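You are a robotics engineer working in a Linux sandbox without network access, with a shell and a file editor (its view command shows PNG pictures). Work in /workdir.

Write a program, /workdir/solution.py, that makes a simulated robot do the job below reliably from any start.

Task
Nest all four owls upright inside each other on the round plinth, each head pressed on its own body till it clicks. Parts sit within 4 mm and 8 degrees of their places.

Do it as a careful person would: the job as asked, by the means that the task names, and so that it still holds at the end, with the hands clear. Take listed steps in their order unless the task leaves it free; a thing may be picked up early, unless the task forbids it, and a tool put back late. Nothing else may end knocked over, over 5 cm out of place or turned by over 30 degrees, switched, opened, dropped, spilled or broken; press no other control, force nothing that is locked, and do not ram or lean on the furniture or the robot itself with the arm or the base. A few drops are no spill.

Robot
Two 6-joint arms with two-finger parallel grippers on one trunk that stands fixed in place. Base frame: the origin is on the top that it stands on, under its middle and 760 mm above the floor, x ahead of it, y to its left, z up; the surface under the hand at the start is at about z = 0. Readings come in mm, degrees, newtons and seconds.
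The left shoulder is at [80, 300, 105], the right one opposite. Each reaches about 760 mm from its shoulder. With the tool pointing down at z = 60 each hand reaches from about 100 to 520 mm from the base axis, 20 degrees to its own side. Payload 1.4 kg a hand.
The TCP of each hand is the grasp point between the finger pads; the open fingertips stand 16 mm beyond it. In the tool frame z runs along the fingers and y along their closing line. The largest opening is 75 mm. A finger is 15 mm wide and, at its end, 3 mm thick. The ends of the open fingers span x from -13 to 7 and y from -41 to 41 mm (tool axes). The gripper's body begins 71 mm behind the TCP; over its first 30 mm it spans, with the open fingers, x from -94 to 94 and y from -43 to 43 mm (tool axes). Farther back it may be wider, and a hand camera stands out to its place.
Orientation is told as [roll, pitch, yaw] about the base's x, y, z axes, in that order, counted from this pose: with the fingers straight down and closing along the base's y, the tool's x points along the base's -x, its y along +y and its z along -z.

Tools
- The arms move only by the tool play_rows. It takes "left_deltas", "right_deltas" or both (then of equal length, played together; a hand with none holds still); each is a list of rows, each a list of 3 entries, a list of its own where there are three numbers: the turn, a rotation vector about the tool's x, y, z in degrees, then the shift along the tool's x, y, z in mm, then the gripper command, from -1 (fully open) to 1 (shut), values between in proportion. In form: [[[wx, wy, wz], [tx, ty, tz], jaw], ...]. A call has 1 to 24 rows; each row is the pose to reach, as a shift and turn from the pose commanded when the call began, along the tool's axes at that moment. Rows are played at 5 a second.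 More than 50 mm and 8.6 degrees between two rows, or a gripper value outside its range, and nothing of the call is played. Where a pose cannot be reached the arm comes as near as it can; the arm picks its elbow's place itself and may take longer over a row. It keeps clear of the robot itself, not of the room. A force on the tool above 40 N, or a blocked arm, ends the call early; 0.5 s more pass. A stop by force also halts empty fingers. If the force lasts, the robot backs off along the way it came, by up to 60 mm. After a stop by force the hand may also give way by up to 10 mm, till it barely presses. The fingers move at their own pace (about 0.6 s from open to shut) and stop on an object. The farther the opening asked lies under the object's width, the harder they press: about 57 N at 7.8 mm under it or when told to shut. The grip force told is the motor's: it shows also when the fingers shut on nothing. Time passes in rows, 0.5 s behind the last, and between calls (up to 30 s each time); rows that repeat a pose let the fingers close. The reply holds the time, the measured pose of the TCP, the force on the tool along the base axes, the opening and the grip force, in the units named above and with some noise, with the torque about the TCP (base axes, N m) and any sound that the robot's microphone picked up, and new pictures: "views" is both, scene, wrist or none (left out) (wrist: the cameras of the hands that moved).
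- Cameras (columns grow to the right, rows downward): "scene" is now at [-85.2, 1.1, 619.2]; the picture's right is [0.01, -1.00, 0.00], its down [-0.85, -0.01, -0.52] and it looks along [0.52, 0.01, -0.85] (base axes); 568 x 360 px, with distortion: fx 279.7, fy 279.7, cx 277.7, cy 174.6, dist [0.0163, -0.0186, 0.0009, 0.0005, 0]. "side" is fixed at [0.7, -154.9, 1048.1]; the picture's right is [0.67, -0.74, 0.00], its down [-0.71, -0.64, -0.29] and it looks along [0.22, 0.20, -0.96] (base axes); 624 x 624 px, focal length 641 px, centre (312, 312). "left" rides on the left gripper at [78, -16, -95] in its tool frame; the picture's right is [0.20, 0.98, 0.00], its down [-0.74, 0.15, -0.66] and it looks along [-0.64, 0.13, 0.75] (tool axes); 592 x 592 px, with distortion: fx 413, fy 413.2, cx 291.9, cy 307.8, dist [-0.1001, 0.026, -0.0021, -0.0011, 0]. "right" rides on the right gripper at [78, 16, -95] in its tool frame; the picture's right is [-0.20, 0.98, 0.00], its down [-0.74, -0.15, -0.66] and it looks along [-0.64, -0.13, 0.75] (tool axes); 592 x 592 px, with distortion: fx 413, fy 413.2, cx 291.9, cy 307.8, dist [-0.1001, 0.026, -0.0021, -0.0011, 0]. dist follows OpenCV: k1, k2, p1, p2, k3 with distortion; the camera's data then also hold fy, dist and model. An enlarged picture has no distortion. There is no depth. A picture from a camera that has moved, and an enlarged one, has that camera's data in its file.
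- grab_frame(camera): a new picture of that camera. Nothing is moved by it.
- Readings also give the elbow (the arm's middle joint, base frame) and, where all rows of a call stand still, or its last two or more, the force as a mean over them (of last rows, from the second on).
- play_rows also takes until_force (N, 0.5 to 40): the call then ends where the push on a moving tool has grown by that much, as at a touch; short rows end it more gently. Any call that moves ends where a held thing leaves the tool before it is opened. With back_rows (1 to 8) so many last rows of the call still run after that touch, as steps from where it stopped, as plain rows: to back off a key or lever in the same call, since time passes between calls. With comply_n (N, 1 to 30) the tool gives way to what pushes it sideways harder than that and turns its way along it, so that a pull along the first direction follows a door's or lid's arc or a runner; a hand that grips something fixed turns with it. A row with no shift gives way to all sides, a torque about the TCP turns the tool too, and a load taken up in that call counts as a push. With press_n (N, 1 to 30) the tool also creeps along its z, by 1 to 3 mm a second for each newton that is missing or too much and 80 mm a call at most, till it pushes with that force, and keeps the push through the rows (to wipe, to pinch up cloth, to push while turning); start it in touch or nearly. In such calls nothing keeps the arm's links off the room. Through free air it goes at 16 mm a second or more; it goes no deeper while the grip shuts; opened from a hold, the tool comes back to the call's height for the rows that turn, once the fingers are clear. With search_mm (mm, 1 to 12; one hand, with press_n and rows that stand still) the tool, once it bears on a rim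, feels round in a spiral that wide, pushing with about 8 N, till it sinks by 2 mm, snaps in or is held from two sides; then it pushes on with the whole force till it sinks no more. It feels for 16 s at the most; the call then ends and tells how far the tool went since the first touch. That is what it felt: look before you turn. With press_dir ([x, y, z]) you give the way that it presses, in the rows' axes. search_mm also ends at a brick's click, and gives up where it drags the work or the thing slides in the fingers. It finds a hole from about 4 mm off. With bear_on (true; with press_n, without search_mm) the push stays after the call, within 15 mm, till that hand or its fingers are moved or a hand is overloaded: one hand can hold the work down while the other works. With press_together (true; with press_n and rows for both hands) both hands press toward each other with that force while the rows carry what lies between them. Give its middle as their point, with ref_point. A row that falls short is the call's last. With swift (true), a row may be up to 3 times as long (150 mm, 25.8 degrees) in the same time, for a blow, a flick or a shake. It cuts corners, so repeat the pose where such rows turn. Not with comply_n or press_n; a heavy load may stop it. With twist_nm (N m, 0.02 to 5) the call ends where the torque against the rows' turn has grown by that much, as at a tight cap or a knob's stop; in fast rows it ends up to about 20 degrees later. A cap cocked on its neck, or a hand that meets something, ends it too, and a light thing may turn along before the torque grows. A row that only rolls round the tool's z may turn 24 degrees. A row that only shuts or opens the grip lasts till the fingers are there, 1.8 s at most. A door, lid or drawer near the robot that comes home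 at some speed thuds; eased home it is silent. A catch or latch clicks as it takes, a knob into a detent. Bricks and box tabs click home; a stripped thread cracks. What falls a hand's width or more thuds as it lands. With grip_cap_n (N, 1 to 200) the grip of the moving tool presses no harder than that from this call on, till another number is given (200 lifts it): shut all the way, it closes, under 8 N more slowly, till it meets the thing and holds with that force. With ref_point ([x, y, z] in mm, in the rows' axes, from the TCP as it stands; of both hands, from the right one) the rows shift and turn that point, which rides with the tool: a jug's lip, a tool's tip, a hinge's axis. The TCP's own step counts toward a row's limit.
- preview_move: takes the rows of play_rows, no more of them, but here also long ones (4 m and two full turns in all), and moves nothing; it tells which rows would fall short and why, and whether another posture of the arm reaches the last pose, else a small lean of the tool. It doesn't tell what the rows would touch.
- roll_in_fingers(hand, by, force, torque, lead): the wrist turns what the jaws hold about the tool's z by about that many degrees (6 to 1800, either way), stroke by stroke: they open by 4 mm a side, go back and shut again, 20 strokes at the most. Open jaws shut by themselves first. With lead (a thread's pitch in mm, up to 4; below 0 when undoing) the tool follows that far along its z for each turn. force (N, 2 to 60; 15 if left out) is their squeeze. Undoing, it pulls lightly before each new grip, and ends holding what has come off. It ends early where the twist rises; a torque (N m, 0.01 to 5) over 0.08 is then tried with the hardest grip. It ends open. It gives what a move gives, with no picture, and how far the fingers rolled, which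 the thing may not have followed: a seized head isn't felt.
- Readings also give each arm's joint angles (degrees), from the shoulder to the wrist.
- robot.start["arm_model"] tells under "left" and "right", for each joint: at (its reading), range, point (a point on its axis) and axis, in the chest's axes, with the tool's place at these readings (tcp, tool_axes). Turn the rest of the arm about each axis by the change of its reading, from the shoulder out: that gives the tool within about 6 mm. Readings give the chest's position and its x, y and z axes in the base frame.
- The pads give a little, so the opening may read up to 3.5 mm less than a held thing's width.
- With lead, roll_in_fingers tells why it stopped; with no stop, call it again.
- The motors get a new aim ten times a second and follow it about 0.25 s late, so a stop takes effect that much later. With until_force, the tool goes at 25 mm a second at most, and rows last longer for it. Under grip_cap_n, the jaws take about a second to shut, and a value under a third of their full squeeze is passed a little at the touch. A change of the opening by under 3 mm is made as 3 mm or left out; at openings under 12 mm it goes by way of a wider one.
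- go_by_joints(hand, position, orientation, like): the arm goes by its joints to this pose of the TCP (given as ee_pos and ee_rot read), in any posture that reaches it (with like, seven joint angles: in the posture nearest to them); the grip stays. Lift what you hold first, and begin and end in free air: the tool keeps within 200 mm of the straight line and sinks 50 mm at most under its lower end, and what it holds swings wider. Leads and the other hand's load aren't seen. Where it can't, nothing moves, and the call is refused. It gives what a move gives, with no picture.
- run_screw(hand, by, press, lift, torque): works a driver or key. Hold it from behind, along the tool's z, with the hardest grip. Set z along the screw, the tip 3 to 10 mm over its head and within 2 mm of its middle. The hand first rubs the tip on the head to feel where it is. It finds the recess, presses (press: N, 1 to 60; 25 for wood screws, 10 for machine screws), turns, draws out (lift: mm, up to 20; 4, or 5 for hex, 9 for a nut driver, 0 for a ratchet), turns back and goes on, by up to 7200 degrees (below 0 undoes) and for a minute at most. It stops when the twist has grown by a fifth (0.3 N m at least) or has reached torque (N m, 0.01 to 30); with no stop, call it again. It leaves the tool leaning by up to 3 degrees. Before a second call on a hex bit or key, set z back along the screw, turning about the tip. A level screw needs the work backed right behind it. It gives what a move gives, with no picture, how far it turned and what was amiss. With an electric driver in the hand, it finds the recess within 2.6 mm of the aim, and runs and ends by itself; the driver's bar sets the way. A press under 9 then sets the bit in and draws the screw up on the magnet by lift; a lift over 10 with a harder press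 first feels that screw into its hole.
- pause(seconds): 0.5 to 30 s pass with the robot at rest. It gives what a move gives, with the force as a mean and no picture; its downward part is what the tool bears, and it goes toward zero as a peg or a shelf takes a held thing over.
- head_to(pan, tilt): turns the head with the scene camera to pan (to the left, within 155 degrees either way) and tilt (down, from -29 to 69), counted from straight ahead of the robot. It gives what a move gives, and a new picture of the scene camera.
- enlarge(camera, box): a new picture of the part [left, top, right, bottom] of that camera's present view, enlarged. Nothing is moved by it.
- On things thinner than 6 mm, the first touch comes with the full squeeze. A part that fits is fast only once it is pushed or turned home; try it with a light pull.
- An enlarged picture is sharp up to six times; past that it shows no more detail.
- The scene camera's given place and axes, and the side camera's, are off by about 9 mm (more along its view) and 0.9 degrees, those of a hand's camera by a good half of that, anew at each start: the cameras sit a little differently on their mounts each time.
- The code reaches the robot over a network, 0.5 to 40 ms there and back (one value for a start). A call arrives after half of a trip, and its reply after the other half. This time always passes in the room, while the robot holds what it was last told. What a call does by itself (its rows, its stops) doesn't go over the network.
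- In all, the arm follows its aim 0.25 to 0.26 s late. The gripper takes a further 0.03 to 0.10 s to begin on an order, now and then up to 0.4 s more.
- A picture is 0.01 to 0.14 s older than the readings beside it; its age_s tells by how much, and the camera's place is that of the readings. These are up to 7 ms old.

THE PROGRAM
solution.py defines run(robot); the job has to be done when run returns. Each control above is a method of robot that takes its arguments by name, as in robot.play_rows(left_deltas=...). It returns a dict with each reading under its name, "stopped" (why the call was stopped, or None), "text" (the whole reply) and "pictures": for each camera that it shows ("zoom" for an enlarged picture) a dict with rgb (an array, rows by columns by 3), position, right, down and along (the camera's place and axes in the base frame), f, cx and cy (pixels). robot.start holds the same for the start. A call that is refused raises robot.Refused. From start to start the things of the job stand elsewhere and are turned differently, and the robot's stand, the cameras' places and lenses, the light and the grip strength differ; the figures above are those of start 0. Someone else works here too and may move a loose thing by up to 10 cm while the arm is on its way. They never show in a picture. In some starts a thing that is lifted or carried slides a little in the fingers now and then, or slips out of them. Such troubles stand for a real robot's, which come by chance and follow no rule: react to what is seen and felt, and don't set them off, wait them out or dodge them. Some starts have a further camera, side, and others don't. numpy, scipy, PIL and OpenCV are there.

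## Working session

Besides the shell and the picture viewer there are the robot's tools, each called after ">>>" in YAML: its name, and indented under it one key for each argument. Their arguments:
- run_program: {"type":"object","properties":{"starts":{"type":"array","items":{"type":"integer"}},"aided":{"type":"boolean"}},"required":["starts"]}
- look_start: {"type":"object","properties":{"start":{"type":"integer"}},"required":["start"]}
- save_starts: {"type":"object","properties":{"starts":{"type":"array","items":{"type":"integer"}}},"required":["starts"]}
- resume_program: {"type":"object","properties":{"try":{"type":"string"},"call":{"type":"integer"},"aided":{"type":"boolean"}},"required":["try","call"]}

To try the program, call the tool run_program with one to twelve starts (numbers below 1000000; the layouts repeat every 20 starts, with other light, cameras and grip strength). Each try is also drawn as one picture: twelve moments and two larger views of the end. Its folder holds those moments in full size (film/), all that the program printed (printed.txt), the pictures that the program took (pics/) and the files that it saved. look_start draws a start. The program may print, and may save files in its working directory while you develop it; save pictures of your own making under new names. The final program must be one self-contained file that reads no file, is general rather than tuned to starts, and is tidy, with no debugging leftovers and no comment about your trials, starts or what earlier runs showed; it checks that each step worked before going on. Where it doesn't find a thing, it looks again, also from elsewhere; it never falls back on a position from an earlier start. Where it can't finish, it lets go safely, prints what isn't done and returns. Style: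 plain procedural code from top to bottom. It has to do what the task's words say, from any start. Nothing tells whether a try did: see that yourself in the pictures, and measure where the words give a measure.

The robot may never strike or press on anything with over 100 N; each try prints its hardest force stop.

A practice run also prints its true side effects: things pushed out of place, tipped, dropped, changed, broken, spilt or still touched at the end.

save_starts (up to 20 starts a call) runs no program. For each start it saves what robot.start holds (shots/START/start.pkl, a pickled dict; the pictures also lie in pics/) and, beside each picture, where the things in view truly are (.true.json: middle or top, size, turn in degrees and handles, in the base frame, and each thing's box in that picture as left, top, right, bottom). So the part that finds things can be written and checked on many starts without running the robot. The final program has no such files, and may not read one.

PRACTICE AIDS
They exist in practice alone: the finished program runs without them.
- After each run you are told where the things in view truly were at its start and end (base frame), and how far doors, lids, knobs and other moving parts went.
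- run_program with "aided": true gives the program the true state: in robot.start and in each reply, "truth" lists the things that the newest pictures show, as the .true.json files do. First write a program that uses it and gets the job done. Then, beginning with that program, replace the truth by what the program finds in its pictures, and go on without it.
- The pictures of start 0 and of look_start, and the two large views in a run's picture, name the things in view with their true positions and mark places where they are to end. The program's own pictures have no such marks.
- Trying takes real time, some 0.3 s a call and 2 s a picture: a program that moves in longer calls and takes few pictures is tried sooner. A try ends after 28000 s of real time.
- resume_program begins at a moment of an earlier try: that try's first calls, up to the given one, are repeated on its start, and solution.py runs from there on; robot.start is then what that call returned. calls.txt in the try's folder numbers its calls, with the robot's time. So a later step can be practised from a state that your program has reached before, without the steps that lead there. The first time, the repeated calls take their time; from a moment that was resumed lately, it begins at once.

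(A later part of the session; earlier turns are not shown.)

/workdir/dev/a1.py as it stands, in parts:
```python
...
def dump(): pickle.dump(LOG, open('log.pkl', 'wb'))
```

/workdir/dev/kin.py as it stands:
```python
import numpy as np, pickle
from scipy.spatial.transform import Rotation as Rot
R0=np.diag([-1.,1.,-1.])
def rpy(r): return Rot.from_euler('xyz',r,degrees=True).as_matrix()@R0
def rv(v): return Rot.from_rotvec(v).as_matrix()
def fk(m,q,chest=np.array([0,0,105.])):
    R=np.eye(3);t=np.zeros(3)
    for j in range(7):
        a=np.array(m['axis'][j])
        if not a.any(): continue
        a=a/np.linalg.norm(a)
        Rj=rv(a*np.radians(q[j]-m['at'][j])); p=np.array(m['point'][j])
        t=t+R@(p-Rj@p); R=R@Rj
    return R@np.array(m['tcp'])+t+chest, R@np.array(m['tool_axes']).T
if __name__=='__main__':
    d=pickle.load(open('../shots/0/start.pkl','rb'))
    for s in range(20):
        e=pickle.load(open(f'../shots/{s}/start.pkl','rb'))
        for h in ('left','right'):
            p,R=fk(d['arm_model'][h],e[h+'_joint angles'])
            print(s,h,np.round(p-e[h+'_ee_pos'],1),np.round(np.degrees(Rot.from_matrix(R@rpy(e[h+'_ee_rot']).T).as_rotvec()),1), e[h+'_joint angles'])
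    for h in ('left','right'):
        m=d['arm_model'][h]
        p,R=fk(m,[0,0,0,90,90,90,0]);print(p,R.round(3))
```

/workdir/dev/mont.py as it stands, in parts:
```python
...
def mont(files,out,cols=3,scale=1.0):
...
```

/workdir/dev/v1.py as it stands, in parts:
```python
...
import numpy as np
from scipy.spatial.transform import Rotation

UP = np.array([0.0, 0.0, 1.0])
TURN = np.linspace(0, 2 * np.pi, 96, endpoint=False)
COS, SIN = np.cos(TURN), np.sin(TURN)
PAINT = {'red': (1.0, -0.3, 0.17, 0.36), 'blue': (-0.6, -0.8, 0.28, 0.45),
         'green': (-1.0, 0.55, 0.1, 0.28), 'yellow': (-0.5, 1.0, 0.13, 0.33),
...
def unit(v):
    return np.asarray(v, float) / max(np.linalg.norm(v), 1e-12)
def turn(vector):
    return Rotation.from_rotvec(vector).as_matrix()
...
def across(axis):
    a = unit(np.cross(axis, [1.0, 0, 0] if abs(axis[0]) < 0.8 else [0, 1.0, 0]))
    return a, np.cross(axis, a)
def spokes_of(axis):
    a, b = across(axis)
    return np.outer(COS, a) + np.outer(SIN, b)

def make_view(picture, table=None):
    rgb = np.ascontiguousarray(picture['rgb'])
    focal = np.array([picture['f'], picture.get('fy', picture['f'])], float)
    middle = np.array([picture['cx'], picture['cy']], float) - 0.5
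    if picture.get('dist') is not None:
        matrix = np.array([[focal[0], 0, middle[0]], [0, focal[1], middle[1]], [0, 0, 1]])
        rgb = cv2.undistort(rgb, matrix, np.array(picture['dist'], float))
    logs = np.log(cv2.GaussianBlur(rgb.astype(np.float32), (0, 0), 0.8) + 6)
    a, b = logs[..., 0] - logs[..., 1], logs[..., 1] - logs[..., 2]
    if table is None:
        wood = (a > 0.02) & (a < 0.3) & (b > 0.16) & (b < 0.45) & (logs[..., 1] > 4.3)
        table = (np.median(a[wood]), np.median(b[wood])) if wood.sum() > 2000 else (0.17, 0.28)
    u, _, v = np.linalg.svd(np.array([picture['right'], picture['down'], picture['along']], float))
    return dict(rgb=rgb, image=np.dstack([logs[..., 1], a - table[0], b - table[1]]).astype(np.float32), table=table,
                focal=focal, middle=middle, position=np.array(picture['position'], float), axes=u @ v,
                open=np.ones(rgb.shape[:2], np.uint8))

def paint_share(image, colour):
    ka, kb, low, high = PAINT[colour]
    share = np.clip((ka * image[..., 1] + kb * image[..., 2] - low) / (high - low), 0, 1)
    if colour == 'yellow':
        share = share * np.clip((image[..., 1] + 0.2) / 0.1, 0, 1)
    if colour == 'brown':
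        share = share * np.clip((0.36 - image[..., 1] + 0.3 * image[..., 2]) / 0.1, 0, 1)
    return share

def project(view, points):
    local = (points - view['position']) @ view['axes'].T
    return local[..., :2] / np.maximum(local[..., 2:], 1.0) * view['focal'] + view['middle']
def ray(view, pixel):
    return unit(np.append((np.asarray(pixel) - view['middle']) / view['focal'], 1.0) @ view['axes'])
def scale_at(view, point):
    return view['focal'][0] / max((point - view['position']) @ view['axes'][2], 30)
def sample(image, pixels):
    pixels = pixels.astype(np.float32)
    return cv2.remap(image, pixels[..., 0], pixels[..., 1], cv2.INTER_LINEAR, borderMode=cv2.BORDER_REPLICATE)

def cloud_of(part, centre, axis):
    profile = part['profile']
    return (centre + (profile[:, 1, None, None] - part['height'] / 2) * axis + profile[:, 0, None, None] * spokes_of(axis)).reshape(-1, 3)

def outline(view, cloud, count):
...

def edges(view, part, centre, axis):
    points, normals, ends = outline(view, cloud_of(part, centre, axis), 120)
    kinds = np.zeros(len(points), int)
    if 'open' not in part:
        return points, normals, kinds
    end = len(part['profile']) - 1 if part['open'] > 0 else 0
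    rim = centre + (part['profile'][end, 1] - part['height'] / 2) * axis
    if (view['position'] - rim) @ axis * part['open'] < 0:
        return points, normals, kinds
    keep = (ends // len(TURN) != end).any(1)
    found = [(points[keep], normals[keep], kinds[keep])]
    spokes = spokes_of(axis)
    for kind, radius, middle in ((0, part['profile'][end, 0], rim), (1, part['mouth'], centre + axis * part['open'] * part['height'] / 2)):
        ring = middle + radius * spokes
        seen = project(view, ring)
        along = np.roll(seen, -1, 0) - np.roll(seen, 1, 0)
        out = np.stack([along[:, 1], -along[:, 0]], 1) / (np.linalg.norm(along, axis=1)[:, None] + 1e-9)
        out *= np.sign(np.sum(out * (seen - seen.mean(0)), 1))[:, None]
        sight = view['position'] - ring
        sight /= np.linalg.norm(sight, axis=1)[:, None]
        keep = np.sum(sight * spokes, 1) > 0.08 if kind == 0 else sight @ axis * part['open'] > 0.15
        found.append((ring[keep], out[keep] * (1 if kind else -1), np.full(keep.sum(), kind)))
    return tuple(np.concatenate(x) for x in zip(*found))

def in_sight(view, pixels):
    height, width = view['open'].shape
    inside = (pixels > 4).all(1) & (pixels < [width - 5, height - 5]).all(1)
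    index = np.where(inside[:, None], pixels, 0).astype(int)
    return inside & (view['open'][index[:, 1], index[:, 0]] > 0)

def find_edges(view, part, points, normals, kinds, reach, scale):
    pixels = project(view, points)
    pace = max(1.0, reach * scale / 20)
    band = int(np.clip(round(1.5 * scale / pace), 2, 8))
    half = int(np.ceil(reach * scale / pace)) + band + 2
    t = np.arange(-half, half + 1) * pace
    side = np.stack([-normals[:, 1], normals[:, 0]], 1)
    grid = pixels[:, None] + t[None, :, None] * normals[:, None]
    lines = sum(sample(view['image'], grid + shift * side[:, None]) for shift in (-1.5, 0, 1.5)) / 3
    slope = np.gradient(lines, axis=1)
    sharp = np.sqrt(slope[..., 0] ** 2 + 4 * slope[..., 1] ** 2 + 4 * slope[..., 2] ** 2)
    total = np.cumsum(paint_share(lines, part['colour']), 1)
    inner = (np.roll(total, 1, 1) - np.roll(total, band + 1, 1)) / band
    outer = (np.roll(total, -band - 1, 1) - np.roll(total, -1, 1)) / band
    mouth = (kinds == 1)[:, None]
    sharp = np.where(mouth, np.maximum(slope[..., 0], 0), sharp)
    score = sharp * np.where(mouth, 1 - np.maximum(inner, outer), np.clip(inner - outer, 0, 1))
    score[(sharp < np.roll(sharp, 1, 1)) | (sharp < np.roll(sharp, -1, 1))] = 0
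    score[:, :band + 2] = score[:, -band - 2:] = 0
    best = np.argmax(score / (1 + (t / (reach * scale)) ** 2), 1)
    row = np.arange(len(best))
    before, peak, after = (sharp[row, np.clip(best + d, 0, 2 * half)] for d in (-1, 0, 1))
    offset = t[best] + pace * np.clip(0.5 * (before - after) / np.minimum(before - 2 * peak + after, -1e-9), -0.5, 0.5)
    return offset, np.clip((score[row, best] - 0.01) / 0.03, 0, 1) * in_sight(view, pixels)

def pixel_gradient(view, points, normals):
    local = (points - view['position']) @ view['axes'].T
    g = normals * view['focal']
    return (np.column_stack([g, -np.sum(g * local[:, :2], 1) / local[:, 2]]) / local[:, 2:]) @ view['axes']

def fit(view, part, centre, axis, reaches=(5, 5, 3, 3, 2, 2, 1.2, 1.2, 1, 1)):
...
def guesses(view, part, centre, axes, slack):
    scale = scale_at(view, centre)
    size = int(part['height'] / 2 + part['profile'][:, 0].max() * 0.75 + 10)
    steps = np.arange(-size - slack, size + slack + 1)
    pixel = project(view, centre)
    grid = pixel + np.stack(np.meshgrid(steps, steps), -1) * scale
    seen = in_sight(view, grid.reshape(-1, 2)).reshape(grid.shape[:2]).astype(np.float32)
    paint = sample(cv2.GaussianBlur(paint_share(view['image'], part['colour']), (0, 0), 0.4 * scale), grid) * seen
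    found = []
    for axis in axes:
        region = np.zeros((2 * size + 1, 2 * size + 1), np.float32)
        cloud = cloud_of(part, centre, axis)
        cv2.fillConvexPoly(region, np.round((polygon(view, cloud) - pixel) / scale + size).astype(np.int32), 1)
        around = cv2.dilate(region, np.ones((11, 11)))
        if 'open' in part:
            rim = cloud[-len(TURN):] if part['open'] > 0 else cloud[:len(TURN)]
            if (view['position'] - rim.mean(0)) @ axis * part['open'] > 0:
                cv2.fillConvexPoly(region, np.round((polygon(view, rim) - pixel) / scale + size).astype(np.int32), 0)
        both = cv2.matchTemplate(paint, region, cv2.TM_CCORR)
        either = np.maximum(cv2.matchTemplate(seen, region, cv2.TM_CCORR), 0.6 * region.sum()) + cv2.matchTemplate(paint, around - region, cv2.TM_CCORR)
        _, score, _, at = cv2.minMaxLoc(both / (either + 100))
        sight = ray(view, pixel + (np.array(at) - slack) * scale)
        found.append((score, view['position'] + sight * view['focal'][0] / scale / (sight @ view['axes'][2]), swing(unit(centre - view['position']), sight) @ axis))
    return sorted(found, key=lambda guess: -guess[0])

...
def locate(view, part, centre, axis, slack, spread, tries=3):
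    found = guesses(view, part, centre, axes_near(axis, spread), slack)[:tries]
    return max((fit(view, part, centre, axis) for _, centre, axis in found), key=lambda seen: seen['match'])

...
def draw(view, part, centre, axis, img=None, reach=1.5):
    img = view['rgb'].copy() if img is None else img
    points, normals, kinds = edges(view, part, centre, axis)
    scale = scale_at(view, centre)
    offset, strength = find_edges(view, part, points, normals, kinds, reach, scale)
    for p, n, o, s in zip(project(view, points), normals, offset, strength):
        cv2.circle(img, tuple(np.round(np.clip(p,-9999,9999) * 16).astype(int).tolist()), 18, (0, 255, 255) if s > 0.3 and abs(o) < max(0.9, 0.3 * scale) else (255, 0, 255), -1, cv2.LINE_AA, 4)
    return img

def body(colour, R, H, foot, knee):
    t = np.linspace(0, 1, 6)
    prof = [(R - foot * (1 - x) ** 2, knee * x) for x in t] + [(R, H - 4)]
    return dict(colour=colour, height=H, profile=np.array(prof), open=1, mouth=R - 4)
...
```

View /tmp/a.png

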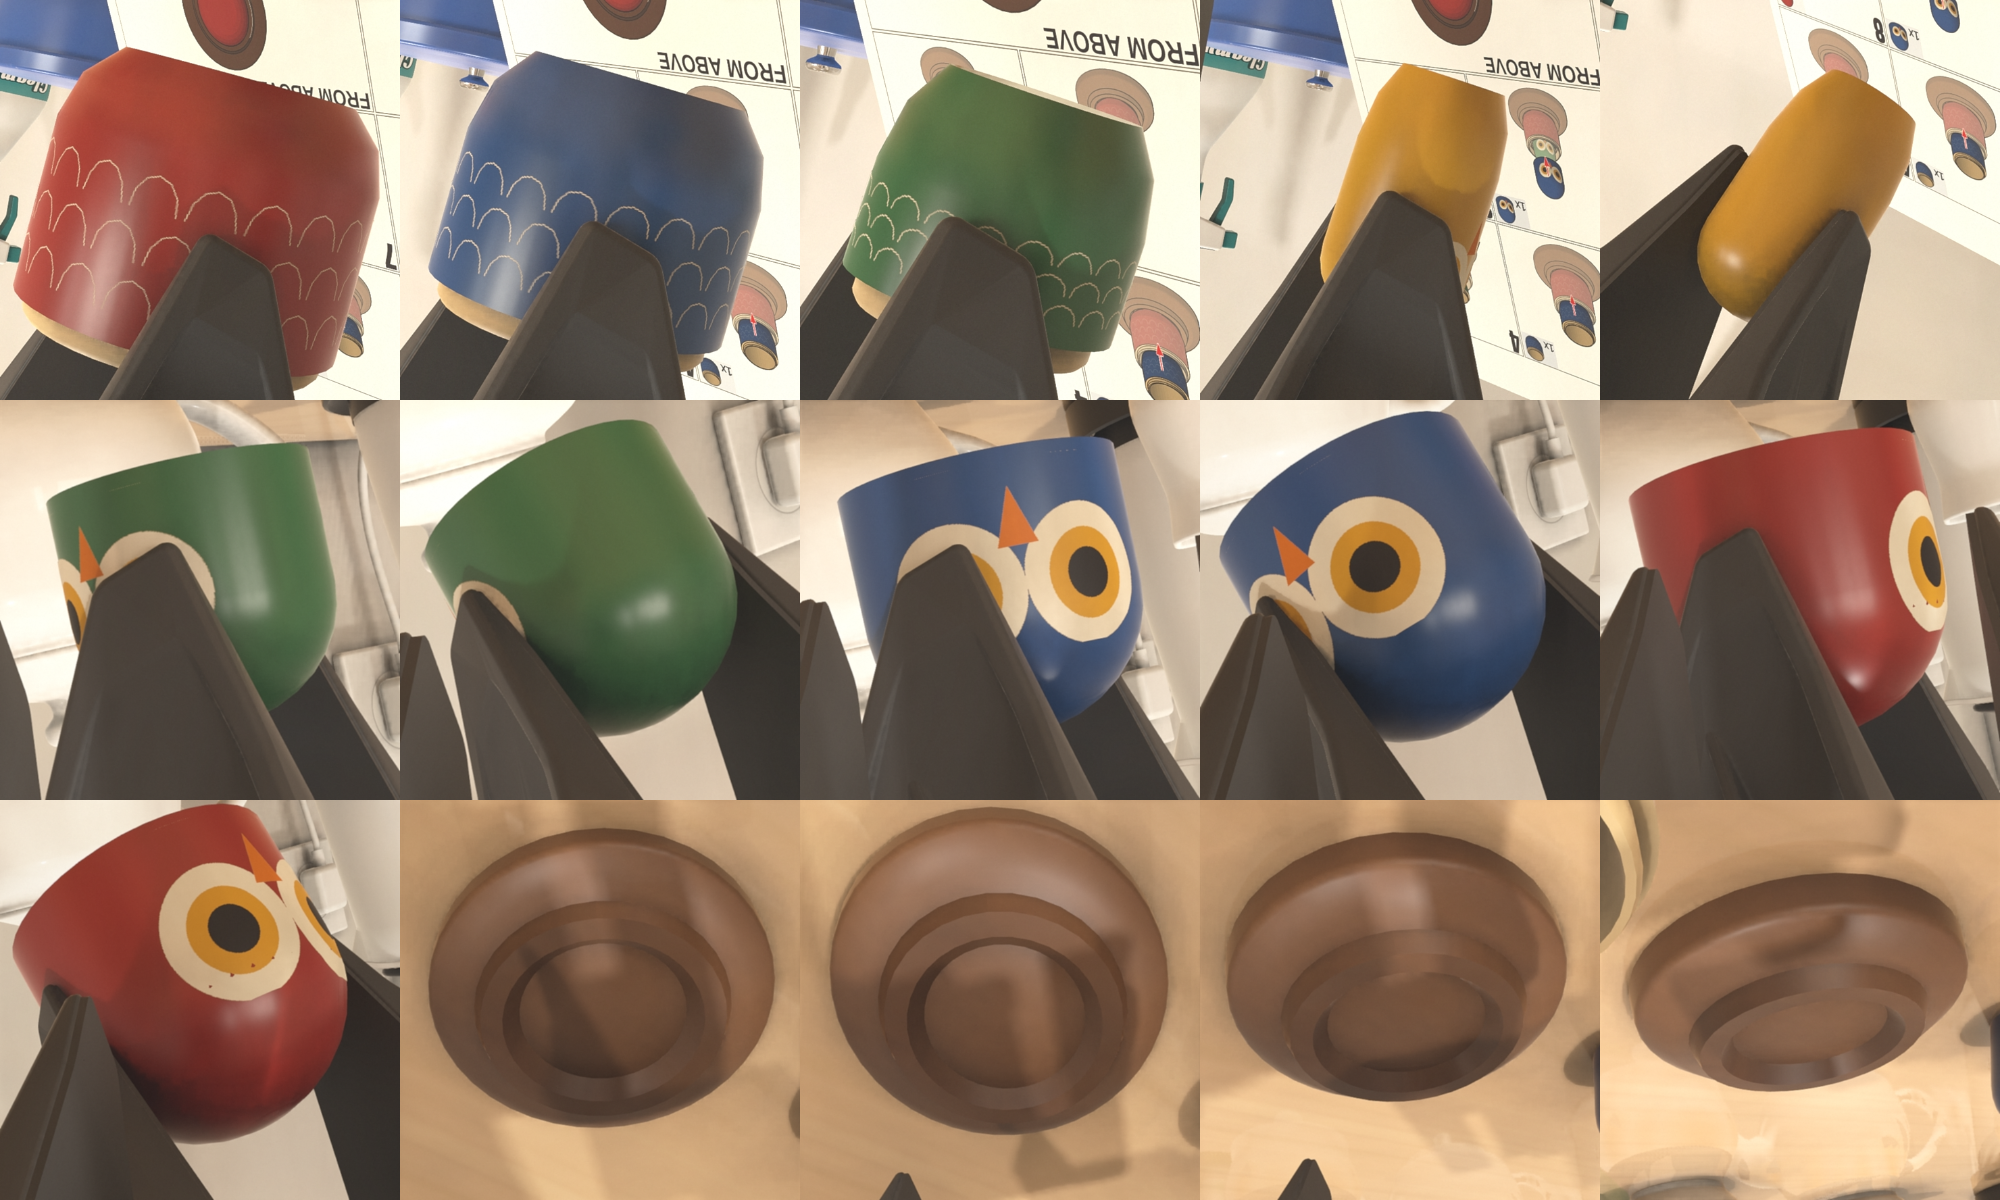

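```bash
cd /workdir/dev; python - <<'EOF'
s=open('v1.py').read()
a=s.index('def edges(');b=s.index('def in_sight(')
s=s[:a]+'''def edges(view, part, centre, axis):
    points, normals, ends = outline(view, cloud_of(part, centre, axis), 120)
    kinds = np.full(len(points), PAINTED)
    eye = view['position'] - centre
    if 'rim' in part:
        level = part['profile'][part['rim'], 1] - part['height'] / 2
        if (eye @ axis - level) * level > 0:
            kinds[(ends // len(TURN) == part['rim'] % len(part['profile'])).all(1)] = HIDDEN
    found = [(points, normals, kinds)]
    spokes = spokes_of(axis)
    for kind, radius, level, outward, upward in part['rings']:
        ring = centre + (level - part['height'] / 2) * axis + radius * spokes
        seen = project(view, ring)
        along = np.roll(seen, -1, 0) - np.roll(seen, 1, 0)
        out = np.stack([along[:, 1], -along[:, 0]], 1) / (np.linalg.norm(along, axis=1)[:, None] + 1e-9)
        out *= np.sign(np.sum(out * (seen - seen.mean(0)), 1))[:, None]
        sight = view['position'] - ring
        sight /= np.linalg.norm(sight, axis=1)[:, None]
        facing = np.sum(sight * spokes, 1)
        keep = (facing > outward[0]) & (facing < outward[1]) & (sight @ axis * np.sign(upward) > abs(upward))
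        found.append((ring, -out if kind == PAINTED else out, np.where(keep, kind, HIDDEN)))
    points, normals, kinds = (np.concatenate(x) for x in zip(*found))
    return points[kinds != HIDDEN], normals[kinds != HIDDEN], kinds[kinds != HIDDEN]

'''+s[b:]
a=s.index('def find_edges(');b=s.index('def pixel_gradient(')
s=s[:a]+'''def find_edges(view, part, points, normals, kinds, reach, scale):
    pixels = project(view, points)
    pace = max(1.0, reach * scale / 16)
    band = int(np.clip(round(1.0 * scale / pace), 2, 8))
    deep = int(max(round(4.0 * scale / pace), 4))
    half = int(np.ceil(reach * scale / pace)) + 1
    t = np.arange(-half - deep, half + band + 6) * pace
    side = np.stack([-normals[:, 1], normals[:, 0]], 1)
    grid = pixels[:, None] + t[None, :, None] * normals[:, None]
    colours = sum(sample(view['rgb'], grid + shift * side[:, None]) for shift in (-3, -1.5, 0, 1.5, 3)) / 5
    lines = chroma(colours, view['table'])
    slope = np.gradient(lines, axis=1)
    slope -= uniform_filter1d(slope, 11, axis=1)
    sharp = np.sqrt(slope[..., 0] ** 2 + 3 * slope[..., 1] ** 2 + 3 * slope[..., 2] ** 2)
    paint = paint_share(lines, part['colour'])
    inner = np.roll(maximum_filter1d(paint, deep, axis=1), deep // 2 + 1, 1)
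    outer = np.roll(uniform_filter1d(paint, band, axis=1), -band // 2 - 2, 1)
    kind = kinds[:, None]
    score = np.where(kind == PAINTED, np.sqrt(sharp) * (0.25 + 0.75 * inner) * (1 - 0.9 * outer),
                     np.sqrt(np.where(kind == MOUTH, np.maximum(slope[..., 0], 0) * (1 - outer), sharp)))
    steep = np.linalg.norm(np.gradient(colours, axis=1), axis=2)
    score *= (steep >= np.roll(steep, 1, 1)) & (steep >= np.roll(steep, -1, 1))
    score[:, np.abs(t) > half * pace] = 0
    best = np.argmax(score / (1 + 0.5 * (t / (reach * scale)) ** 2), 1)
    row = np.arange(len(best))
    before, peak, after = (steep[row, best + d] for d in (-1, 0, 1))
    offset = t[best] + pace * np.clip(0.5 * (before - after) / np.minimum(before - 2 * peak + after, -1e-9), -0.5, 0.5)
    return offset, np.clip((score[row, best] - 0.06) / 0.08, 0, 1) * in_sight(view, pixels)

'''+s[b:]
s=s.replace("from scipy.spatial","from scipy.ndimage import maximum_filter1d, uniform_filter1d\nfrom scipy.spatial")
s=s.replace("PAINT = {","HIDDEN, PAINTED, MOUTH, CREASE = range(4)\nPAINT = {")
a=s.index('    logs = np.log(cv2.G');b=s.index('def paint_share')
s=s[:a]+'''    rgb = cv2.GaussianBlur(rgb.astype(np.float32), (0, 0), 0.8)
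    if table is None:
        light, a, b = np.moveaxis(chroma(rgb, (0, 0)), 2, 0)
        wood = (a > 0.02) & (a < 0.3) & (b > 0.16) & (b < 0.45) & (light > 4.3)
        table = (np.median(a[wood]), np.median(b[wood])) if wood.sum() > 2000 else (0.17, 0.28)
    u, _, v = np.linalg.svd(np.array([picture['right'], picture['down'], picture['along']], float))
    return dict(rgb=rgb, image=chroma(rgb, table), table=table, focal=focal, middle=middle,
                position=np.array(picture['position'], float), axes=u @ v, open=np.ones(rgb.shape[:2], np.uint8))

def chroma(rgb, table):
    red, green, blue = np.moveaxis(np.log(rgb + 6), -1, 0)
    return np.stack([green, red - green - table[0], green - blue - table[1]], -1).astype(np.float32)

'''+s[b:]
s=s.replace("if 'open' in part:\n            rim = cloud[-len(TURN):] if part['open'] > 0 else cloud[:len(TURN)]\n            if (view['position'] - rim.mean(0)) @ axis * part['open'] > 0:","if 'rim' in part:\n            rim = cloud.reshape(-1, len(TURN), 3)[part['rim']]\n            if (view['position'] - rim.mean(0)) @ (rim.mean(0) - centre) > 0:")
s=s.replace("img = view['rgb'].copy() if img","img = view['rgb'].astype(np.uint8) if img")
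a=s.index('def body(')
s=s[:a]+'''def body(colour, H, R, foot, knee, shoulder, mouth):
    return dict(colour=colour, height=H, profile=np.array([(foot, 0), (R, knee), (R, shoulder)]), rim=-1,
                rings=[(PAINTED, R, shoulder, (0.08, 1), 0.02), (MOUTH, mouth, H, (-0.3, 1), 0.15), (CREASE, mouth + 1, H, (-1, -0.3), 0.15)])
def head(colour, H, R, dome, power=2):
    t = np.radians([0, 12, 24, 36, 48, 60, 72, 82, 89])
    prof = [(R, 0)] + [(R * np.cos(x) ** (2 / power), H - dome + dome * np.sin(x) ** (2 / power)) for x in t]
    return dict(colour=colour, height=H, profile=np.array(prof), rim=0, rings=[(PAINTED, R, 0, (0.08, 1), -0.02), (MOUTH, R - 2, 0, (-1, 1), -0.15)])
def baby(colour, H, R, foot, knee, dome, power=2):
    part = head(colour, H, R, dome, power)
    return dict(colour=colour, height=H, profile=np.vstack([(foot, 0), (R, knee), part['profile'][1:]]), rings=[])
def plinth(colour, H, R, h1, r2, h2, ring, recess, floor):
    return dict(colour=colour, height=H, profile=np.array([(R, 0), (R, h1), (r2, h2), (ring, H)]),
                rings=[(CREASE, ring, H, (-1, 1), 0.1), (CREASE, recess, H, (-1, 1), 0.1), (CREASE, floor, 13, (-1, -0.2), 0.1)])
SHAPES = {'large owl body': (body, 'red', 48, 29, 23, 8, 42, 25), 'medium owl body': (body, 'blue', 40, 23.5, 18.5, 8, 34, 19.5), 'small owl body': (body, 'green', 32, 18, 14, 8, 26, 14),
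          'large owl head': (head, 'red', 54, 29, 26, 2), 'medium owl head': (head, 'blue', 44, 23.5, 21, 2), 'small owl head': (head, 'green', 34, 18, 16, 2),
          'baby owl': (baby, 'yellow', 44, 12.5, 10, 8, 11, 2), 'owl plinth': (plinth, 'brown', 18, 48, 7, 45, 10, 31, 26, 22)}
PARTS = {name: shape[0](*shape[1:]) for name, shape in SHAPES.items()}
'''
open('v2.py','w').write(s)
EOF
cat > data.py <<'EOF'
import pickle,numpy as np
from kin import rpy
import v2 as V
def views(run):
    L=pickle.load(open(f'/workdir/runs/{run}/log.pkl','rb'));out=[]
    for t,r in L:
        if 'hand' in r:
            p=list(r['pictures'].values())[0];v=V.make_view(p,r['table']);h=r['hand'];R=rpy(r['state'][h+'_ee_rot'])
            v['position']=v['position']+R@r['shift'];v.update(tag=t,hand=h,tcp=np.array(r['state'][h+'_ee_pos']),R=R,opening=r['state'][h+'_opening'],truth={x['name']:x for x in r.get('truth',[])});out.append(v)
    return out
EOF
cat > b1.py <<'EOF'
from data import *; from v2 import *; from mont import mont
D=[]
for v in views('010_start0')+views('007_start0'):
    t=v['tag'];name='owl plinth' if t=='plinth' else ' '.join(t.split()[:2]) if t.startswith('baby') else ' '.join(t.split()[:3])
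    kind=t[len(name):].strip() if t!='plinth' else ''
    if kind not in('','held','side'): continue
    part=PARTS[name]
    best=None;s=ray(v,np.array(v['rgb'].shape[1::-1])/2)
    for d in ((215,) if kind=='side' else (125,) if kind=='held' else (125,150,180,215)):
        f=locate(v,part,v['position']+s*d,UP,20,45 if kind=='side' else 15)
        if best is None or f['match']>best['match']: best=f
    print(t,round(best['match'],2),best['axis'].round(2),np.linalg.norm(best['centre']-v['position']).round())
    D.append((name,v,best))
pickle.dump(D,open('/tmp/w/D.pkl','wb'))
mont([cv2.resize(draw(v,PARTS[n],b['centre'],b['axis']),(250,250),interpolation=cv2.INTER_AREA) for n,v,b in D[:48]],'/tmp/a.png',8,1)
EOF
python b1.py | awk '{printf "%s | ", $0; if (NR%3==0) print ""}'
```

```text
plinth 0.4 [0.06 0.08 1.  ] 227.0 | plinth 0.4 [0.05 0.05 1.  ] 228.0 | plinth 0.42 [0.03 0.03 1.  ] 181.0 | 
plinth 0.42 [0.08 0.13 0.99] 181.0 | plinth 0.45 [-0.01  0.08  1.  ] 175.0 | plinth 0.45 [-0.01  0.08  1.  ] 175.0 | 
plinth 0.55 [-0.01  0.09  1.  ] 202.0 | plinth 0.52 [-0.01  0.09  1.  ] 202.0 | large owl body 0.52 [0.04 0.07 1.  ] 202.0 | 
large owl body 0.59 [0.05 0.08 1.  ] 164.0 | large owl body held 0.32 [0.04 0.08 1.  ] 135.0 | large owl body side 0.31 [-0.14  0.05  0.99] 218.0 | 
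medium owl body 0.57 [-0.    0.09  1.  ] 203.0 | medium owl body 0.55 [0.01 0.09 1.  ] 168.0 | medium owl body held 0.42 [0.02 0.11 0.99] 138.0 | 
medium owl body side 0.33 [-0.15 -0.01  0.99] 214.0 | small owl body 0.61 [0.03 0.1  0.99] 204.0 | small owl body 0.57 [0.03 0.09 1.  ] 170.0 | 
small owl body held 0.64 [0.09 0.1  0.99] 145.0 | small owl body side 0.39 [-0.2  -0.03  0.98] 208.0 | baby owl 0.91 [0.   0.08 1.  ] 200.0 | 
baby owl 0.92 [0.   0.07 1.  ] 158.0 | baby owl held 0.86 [0.02 0.09 1.  ] 139.0 | baby owl side 0.53 [-0.18 -0.05  0.98] 189.0 | 
baby owl side 0.71 [-0.63  0.17  0.76] 200.0 | small owl head 0.96 [-0.05  0.04  1.  ] 168.0 | small owl head 1.0 [-0.03  0.02  1.  ] 137.0 | 
small owl head held 0.92 [-0.01  0.01  1.  ] 112.0 | small owl head side 0.74 [0.01 0.08 1.  ] 227.0 | small owl head side 0.78 [-0.44 -0.02  0.9 ] 238.0 | 
medium owl head 0.88 [ 0.15 -0.08  0.99] 170.0 | medium owl head 0.86 [ 0.15 -0.05  0.99] 136.0 | medium owl head held 0.96 [ 0.2  -0.05  0.98] 111.0 | 
medium owl head side 0.77 [0.   0.08 1.  ] 230.0 | medium owl head side 0.8 [-0.46 -0.02  0.89] 236.0 | large owl head 0.89 [ 0.27 -0.    0.96] 167.0 | 
large owl head 0.85 [0.27 0.03 0.96] 133.0 | large owl head held 0.27 [-0.27  0.16  0.95] 125.0 | large owl head side 0.17 [0.37 0.64 0.67] 224.0 | 
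large owl head side 0.73 [-0.47 -0.04  0.88] 235.0 | large owl body 0.56 [0.04 0.07 1.  ] 204.0 | large owl body 0.58 [0.05 0.08 1.  ] 162.0 | 
large owl body 0.54 [0.06 0.08 1.  ] 139.0 | large owl body held 0.57 [0.11 0.08 0.99] 140.0 | medium owl body 0.56 [-0.    0.09  1.  ] 203.0 | 
medium owl body 0.57 [0.01 0.09 1.  ] 167.0 | medium owl body 0.57 [-0.    0.09  1.  ] 143.0 | medium owl body held 0.35 [-0.01  0.09  1.  ] 134.0 | 
small owl body 0.66 [0.01 0.09 1.  ] 197.0 | small owl body 0.61 [0.01 0.08 1.  ] 167.0 | small owl body 0.67 [0.02 0.08 1.  ] 144.0 | 
small owl body held 0.4 [0.03 0.09 1.  ] 136.0 | baby owl 0.88 [0.   0.08 1.  ] 196.0 | baby owl 0.93 [0.   0.07 1.  ] 161.0 | 
baby owl 0.9 [0.01 0.08 1.  ] 137.0 | baby owl held 0.81 [0.02 0.08 1.  ] 137.0 | small owl head 0.94 [-0.06  0.04  1.  ] 171.0 | 
small owl head 1.0 [-0.03  0.01  1.  ] 137.0 | small owl head 0.97 [-0.03  0.01  1.  ] 112.0 | small owl head held 0.92 [-0.02  0.01  1.  ] 112.0 | 
medium owl head 0.9 [ 0.16 -0.08  0.98] 172.0 | medium owl head 0.92 [ 0.16 -0.05  0.99] 135.0 | medium owl head 0.92 [ 0.17 -0.06  0.98] 110.0 | 
medium owl head held 0.91 [ 0.19 -0.04  0.98] 110.0 | large owl head 0.87 [ 0.27 -0.01  0.96] 167.0 | large owl head 0.81 [0.25 0.02 0.97] 132.0 | 
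large owl head 0.3 [-0.32  0.13  0.94] 119.0 | large owl head held 0.32 [-0.3   0.15  0.94] 119.0 | 
```

View /tmp/a.png

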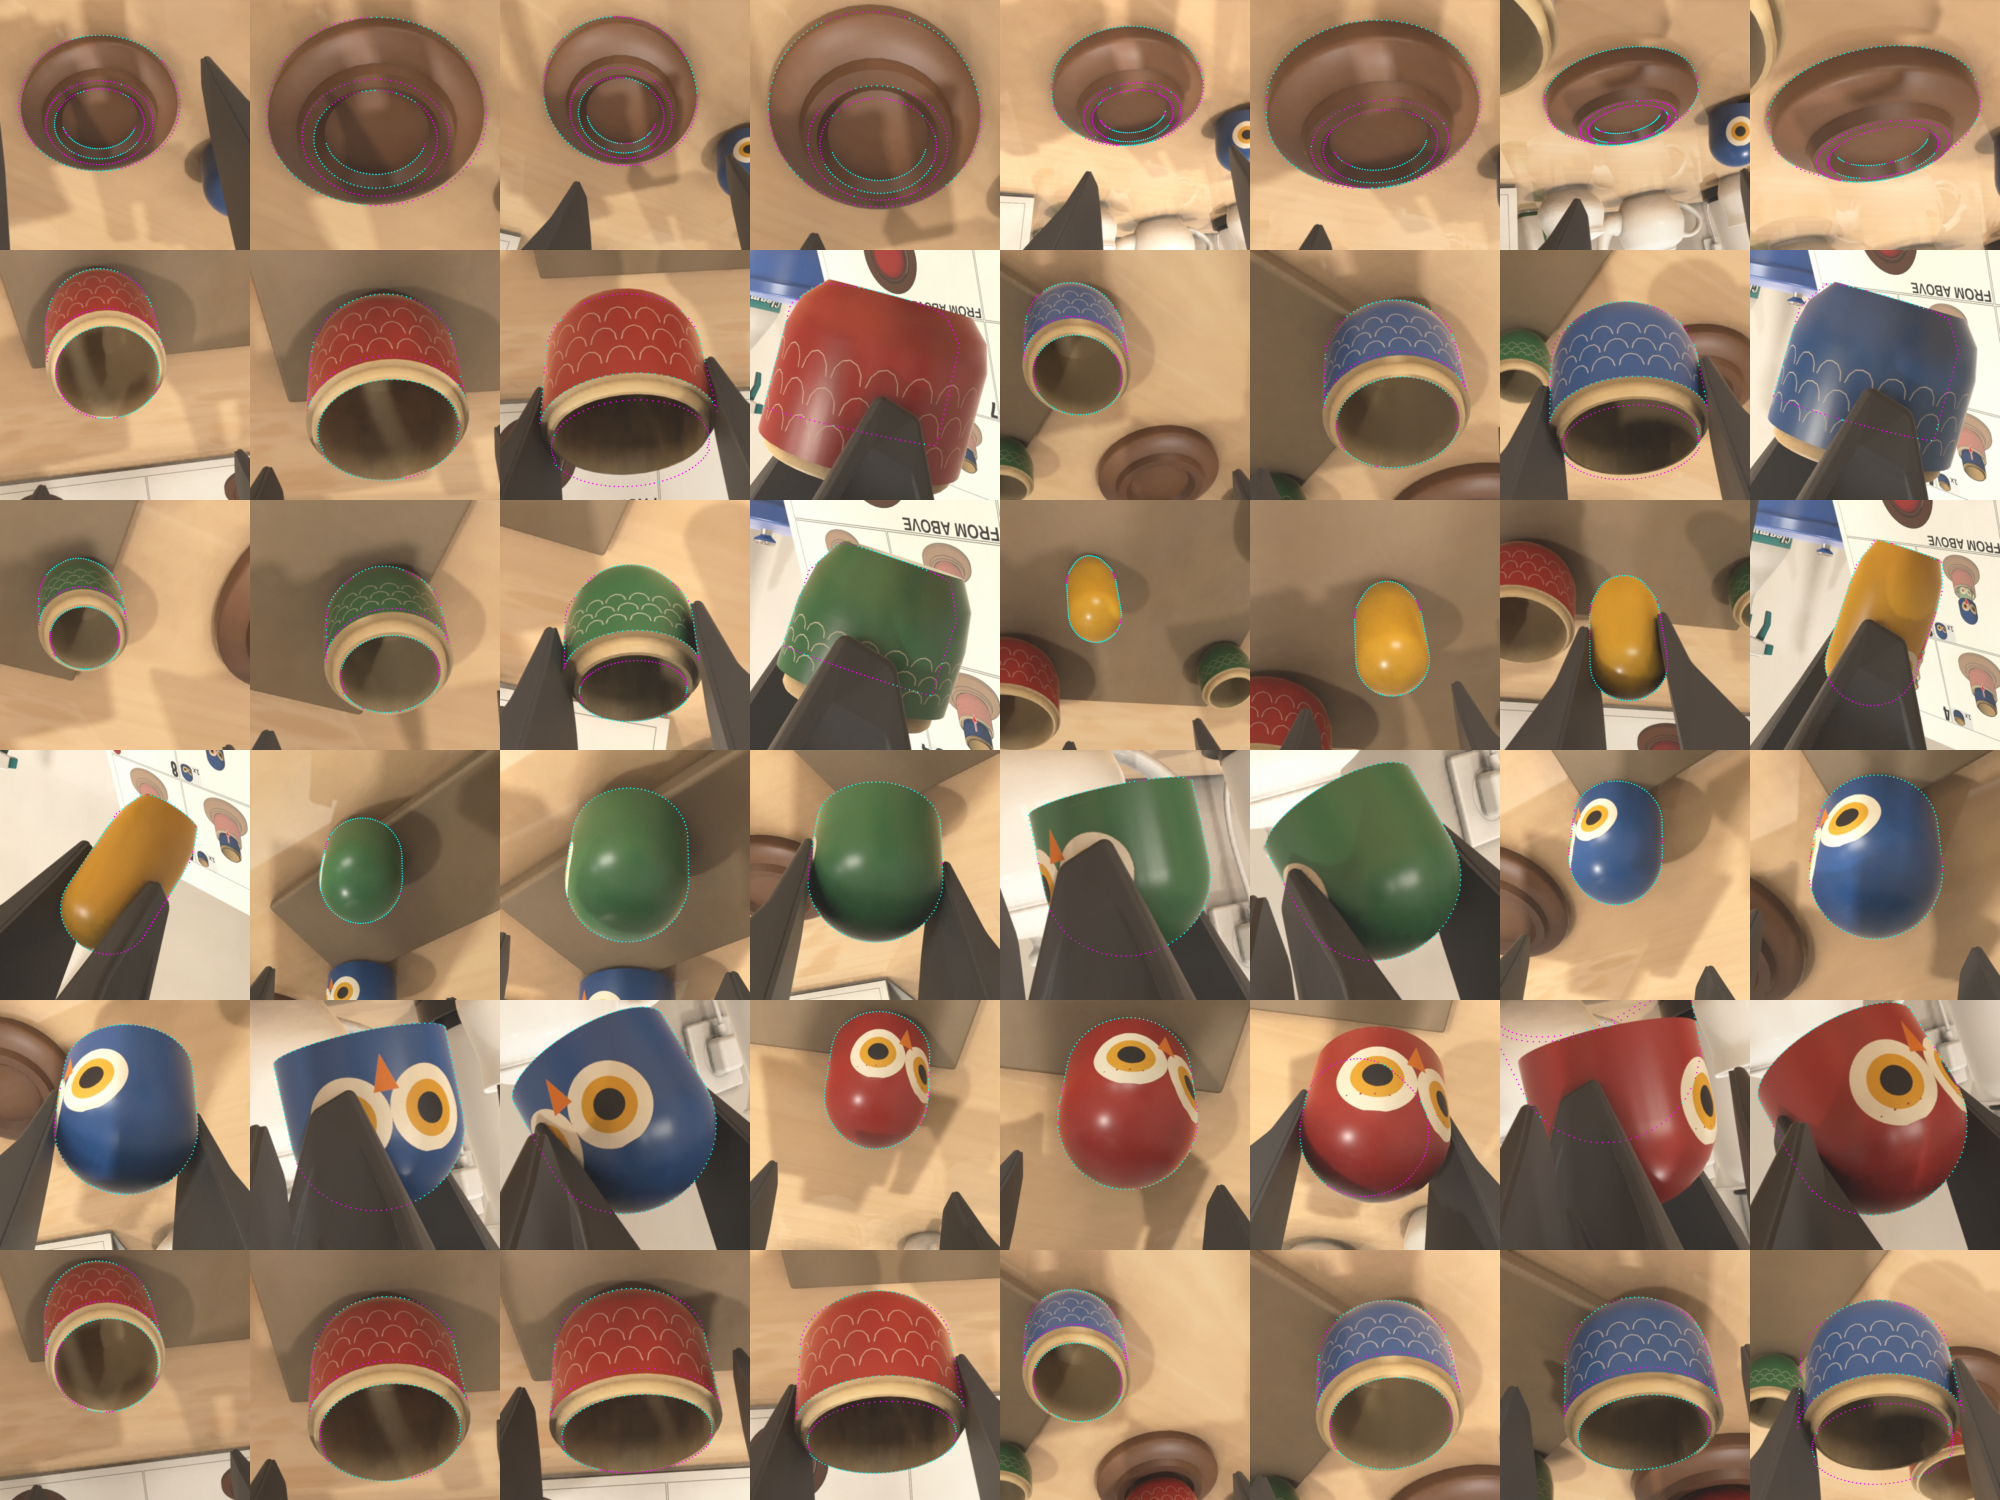

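```bash
cd /workdir/dev; cat > b2.py <<'EOF'
import sys
from data import *; from v2 import *; from mont import mont
from scipy.spatial import cKDTree
D=pickle.load(open('/tmp/w/D.pkl','rb'))
init={'large owl body':[29,24,8,44,25],'medium owl body':[23.5,18.5,8,36,19.5],'small owl body':[18,13.5,8,28,14],'owl plinth':[48,6,45,9,33,27,23]}
ims=[]
for name in sys.argv[1:]:
    f,col,H,*x=SHAPES[name];x=np.array(init.get(name,x),float)
    part=f(col,H,*x);items=[]
    for n,v,b in D:
        if n!=name: continue
        cands=[fit(v,part,b['centre'],b['axis'])]
        if 'side' in v['tag'] and b['match']<0.6:
            s=ray(v,np.array(v['rgb'].shape[1::-1])/2)
            cands+=[locate(v,part,v['position']+s*d,b['axis'],20,15) for d in (175,185,195,205)]
        b=max(cands,key=lambda b:b['match'])
        if b['match']>0.36: items.append([v,b['centre'],b['axis']])
    for it,reach in enumerate((3,3,2,2,1.5,1.5,1,1,0.7,0.7)):
        A=[];B=[];W=[]
        for k,(v,c,ax) in enumerate(items):
            part=f(col,H,*x);sc=scale_at(v,c);P,N,K=edges(v,part,c,ax);off,st=find_edges(v,part,P,N,K,reach,sc)
            g=pixel_gradient(v,P,N)/sc;a,b=across(ax);spin=np.cross(P-c,g)
            J=np.zeros((len(P),len(x)+5*len(items)));J[:,len(x)+5*k:len(x)+5*k+5]=np.column_stack([g,spin@a/25,spin@b/25])
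            px=project(v,P)
            for j in range(len(x)):
                P2,N2,K2=edges(v,f(col,H,*(x+0.05*np.eye(len(x))[j])),c,ax);p2=project(v,P2)
                i=cKDTree(np.column_stack([P2,K2*100])).query(np.column_stack([P,K*100]))[1]
                J[:,j]=np.clip(np.sum((p2[i]-px)*unit(1)*(N+N2[i])/2,1)/sc/0.05,-3 if j<len(x)-1 or 'head' not in name else -9,9)
            A.append(J);B.append(off/sc);W.append(st)
        A,B,W=map(np.concatenate,(A,B,W));d=np.zeros(A.shape[1])
        reg=np.full(A.shape[1],0.01);reg[:len(x)]=1;reg[0]=1e5 if name=='owl plinth' or it<4 else 1
        for w in (reach,reach/2,reach/4,reach/4):
            ww=W/(1+((B-A@d)/max(w/2,0.12))**2)**2;d=np.linalg.solve(A.T@(A*ww[:,None])+np.diag(reg),A.T@(ww*B))
        x=x+d[:len(x)]
        for k,item in enumerate(items):
            s=d[len(x)+5*k:][:5];a,b=across(item[2]);item[1]=item[1]+s[:3];item[2]=turn((s[3]*a+s[4]*b)/25)@item[2]
    part=f(col,H,*x)
    print(name,x.round(2),len(items),'med',np.median(np.abs(B-A@d)[W>0.5]).round(3),[round(fit(v,part,c,ax,(1,))['match'],2) for v,c,ax in items])
    ims+=[cv2.resize(draw(v,part,c,ax),(490,490),interpolation=cv2.INTER_AREA) for v,c,ax in items[1:4] + items[-1:]]
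mont(ims,'/tmp/a.png',4,1)
EOF
python b2.py 'large owl head' 'medium owl head' 'small owl head' 'baby owl'; python b2.py 'large owl body' 'medium owl body' 'small owl body' 'owl plinth'
```

```text
large owl head [29.12 25.31  1.95] 5 med 0.049 [np.float64(0.89), np.float64(0.85), np.float64(0.71), np.float64(0.92), np.float64(0.88)]
medium owl head [23.54 20.8   2.02] 9 med 0.04 [np.float64(0.83), np.float64(0.88), np.float64(0.95), np.float64(0.78), np.float64(0.79), np.float64(0.89), np.float64(0.9), np.float64(0.91), np.float64(0.92)]
small owl head [18.02 16.18  2.02] 9 med 0.026 [np.float64(0.93), np.float64(0.99), np.float64(0.93), np.float64(0.73), np.float64(0.78), np.float64(0.93), np.float64(0.99), np.float64(0.98), np.float64(0.92)]
baby owl [12.5   9.26  8.59 11.42  2.05] 9 med 0.028 [np.float64(0.89), np.float64(0.91), np.float64(0.86), np.float64(0.64), np.float64(0.7), np.float64(0.88), np.float64(0.91), np.float64(0.87), np.float64(0.81)]
large owl body [28.93 22.08 10.81 43.98 24.82] 8 med 0.028 [np.float64(0.78), np.float64(0.77), np.float64(0.75), np.float64(0.73), np.float64(0.78), np.float64(0.76), np.float64(0.7), np.float64(0.76)]
medium owl body [23.6  17.16 10.04 35.98 19.47] 8 med 0.038 [np.float64(0.69), np.float64(0.77), np.float64(0.78), np.float64(0.74), np.float64(0.72), np.float64(0.77), np.float64(0.76), np.float64(0.79)]
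small owl body [18.19 13.31  9.06 27.91 14.04] 8 med 0.038 [np.float64(0.74), np.float64(0.75), np.float64(0.78), np.float64(0.71), np.float64(0.75), np.float64(0.74), np.float64(0.84), np.float64(0.8)]
owl plinth [48.    6.64 47.31  8.12 32.97 27.14 22.76] 8 med 0.029 [np.float64(0.92), np.float64(0.92), np.float64(0.89), np.float64(0.89), np.float64(0.88), np.float64(0.89), np.float64(0.89), np.float64(0.9)]
```

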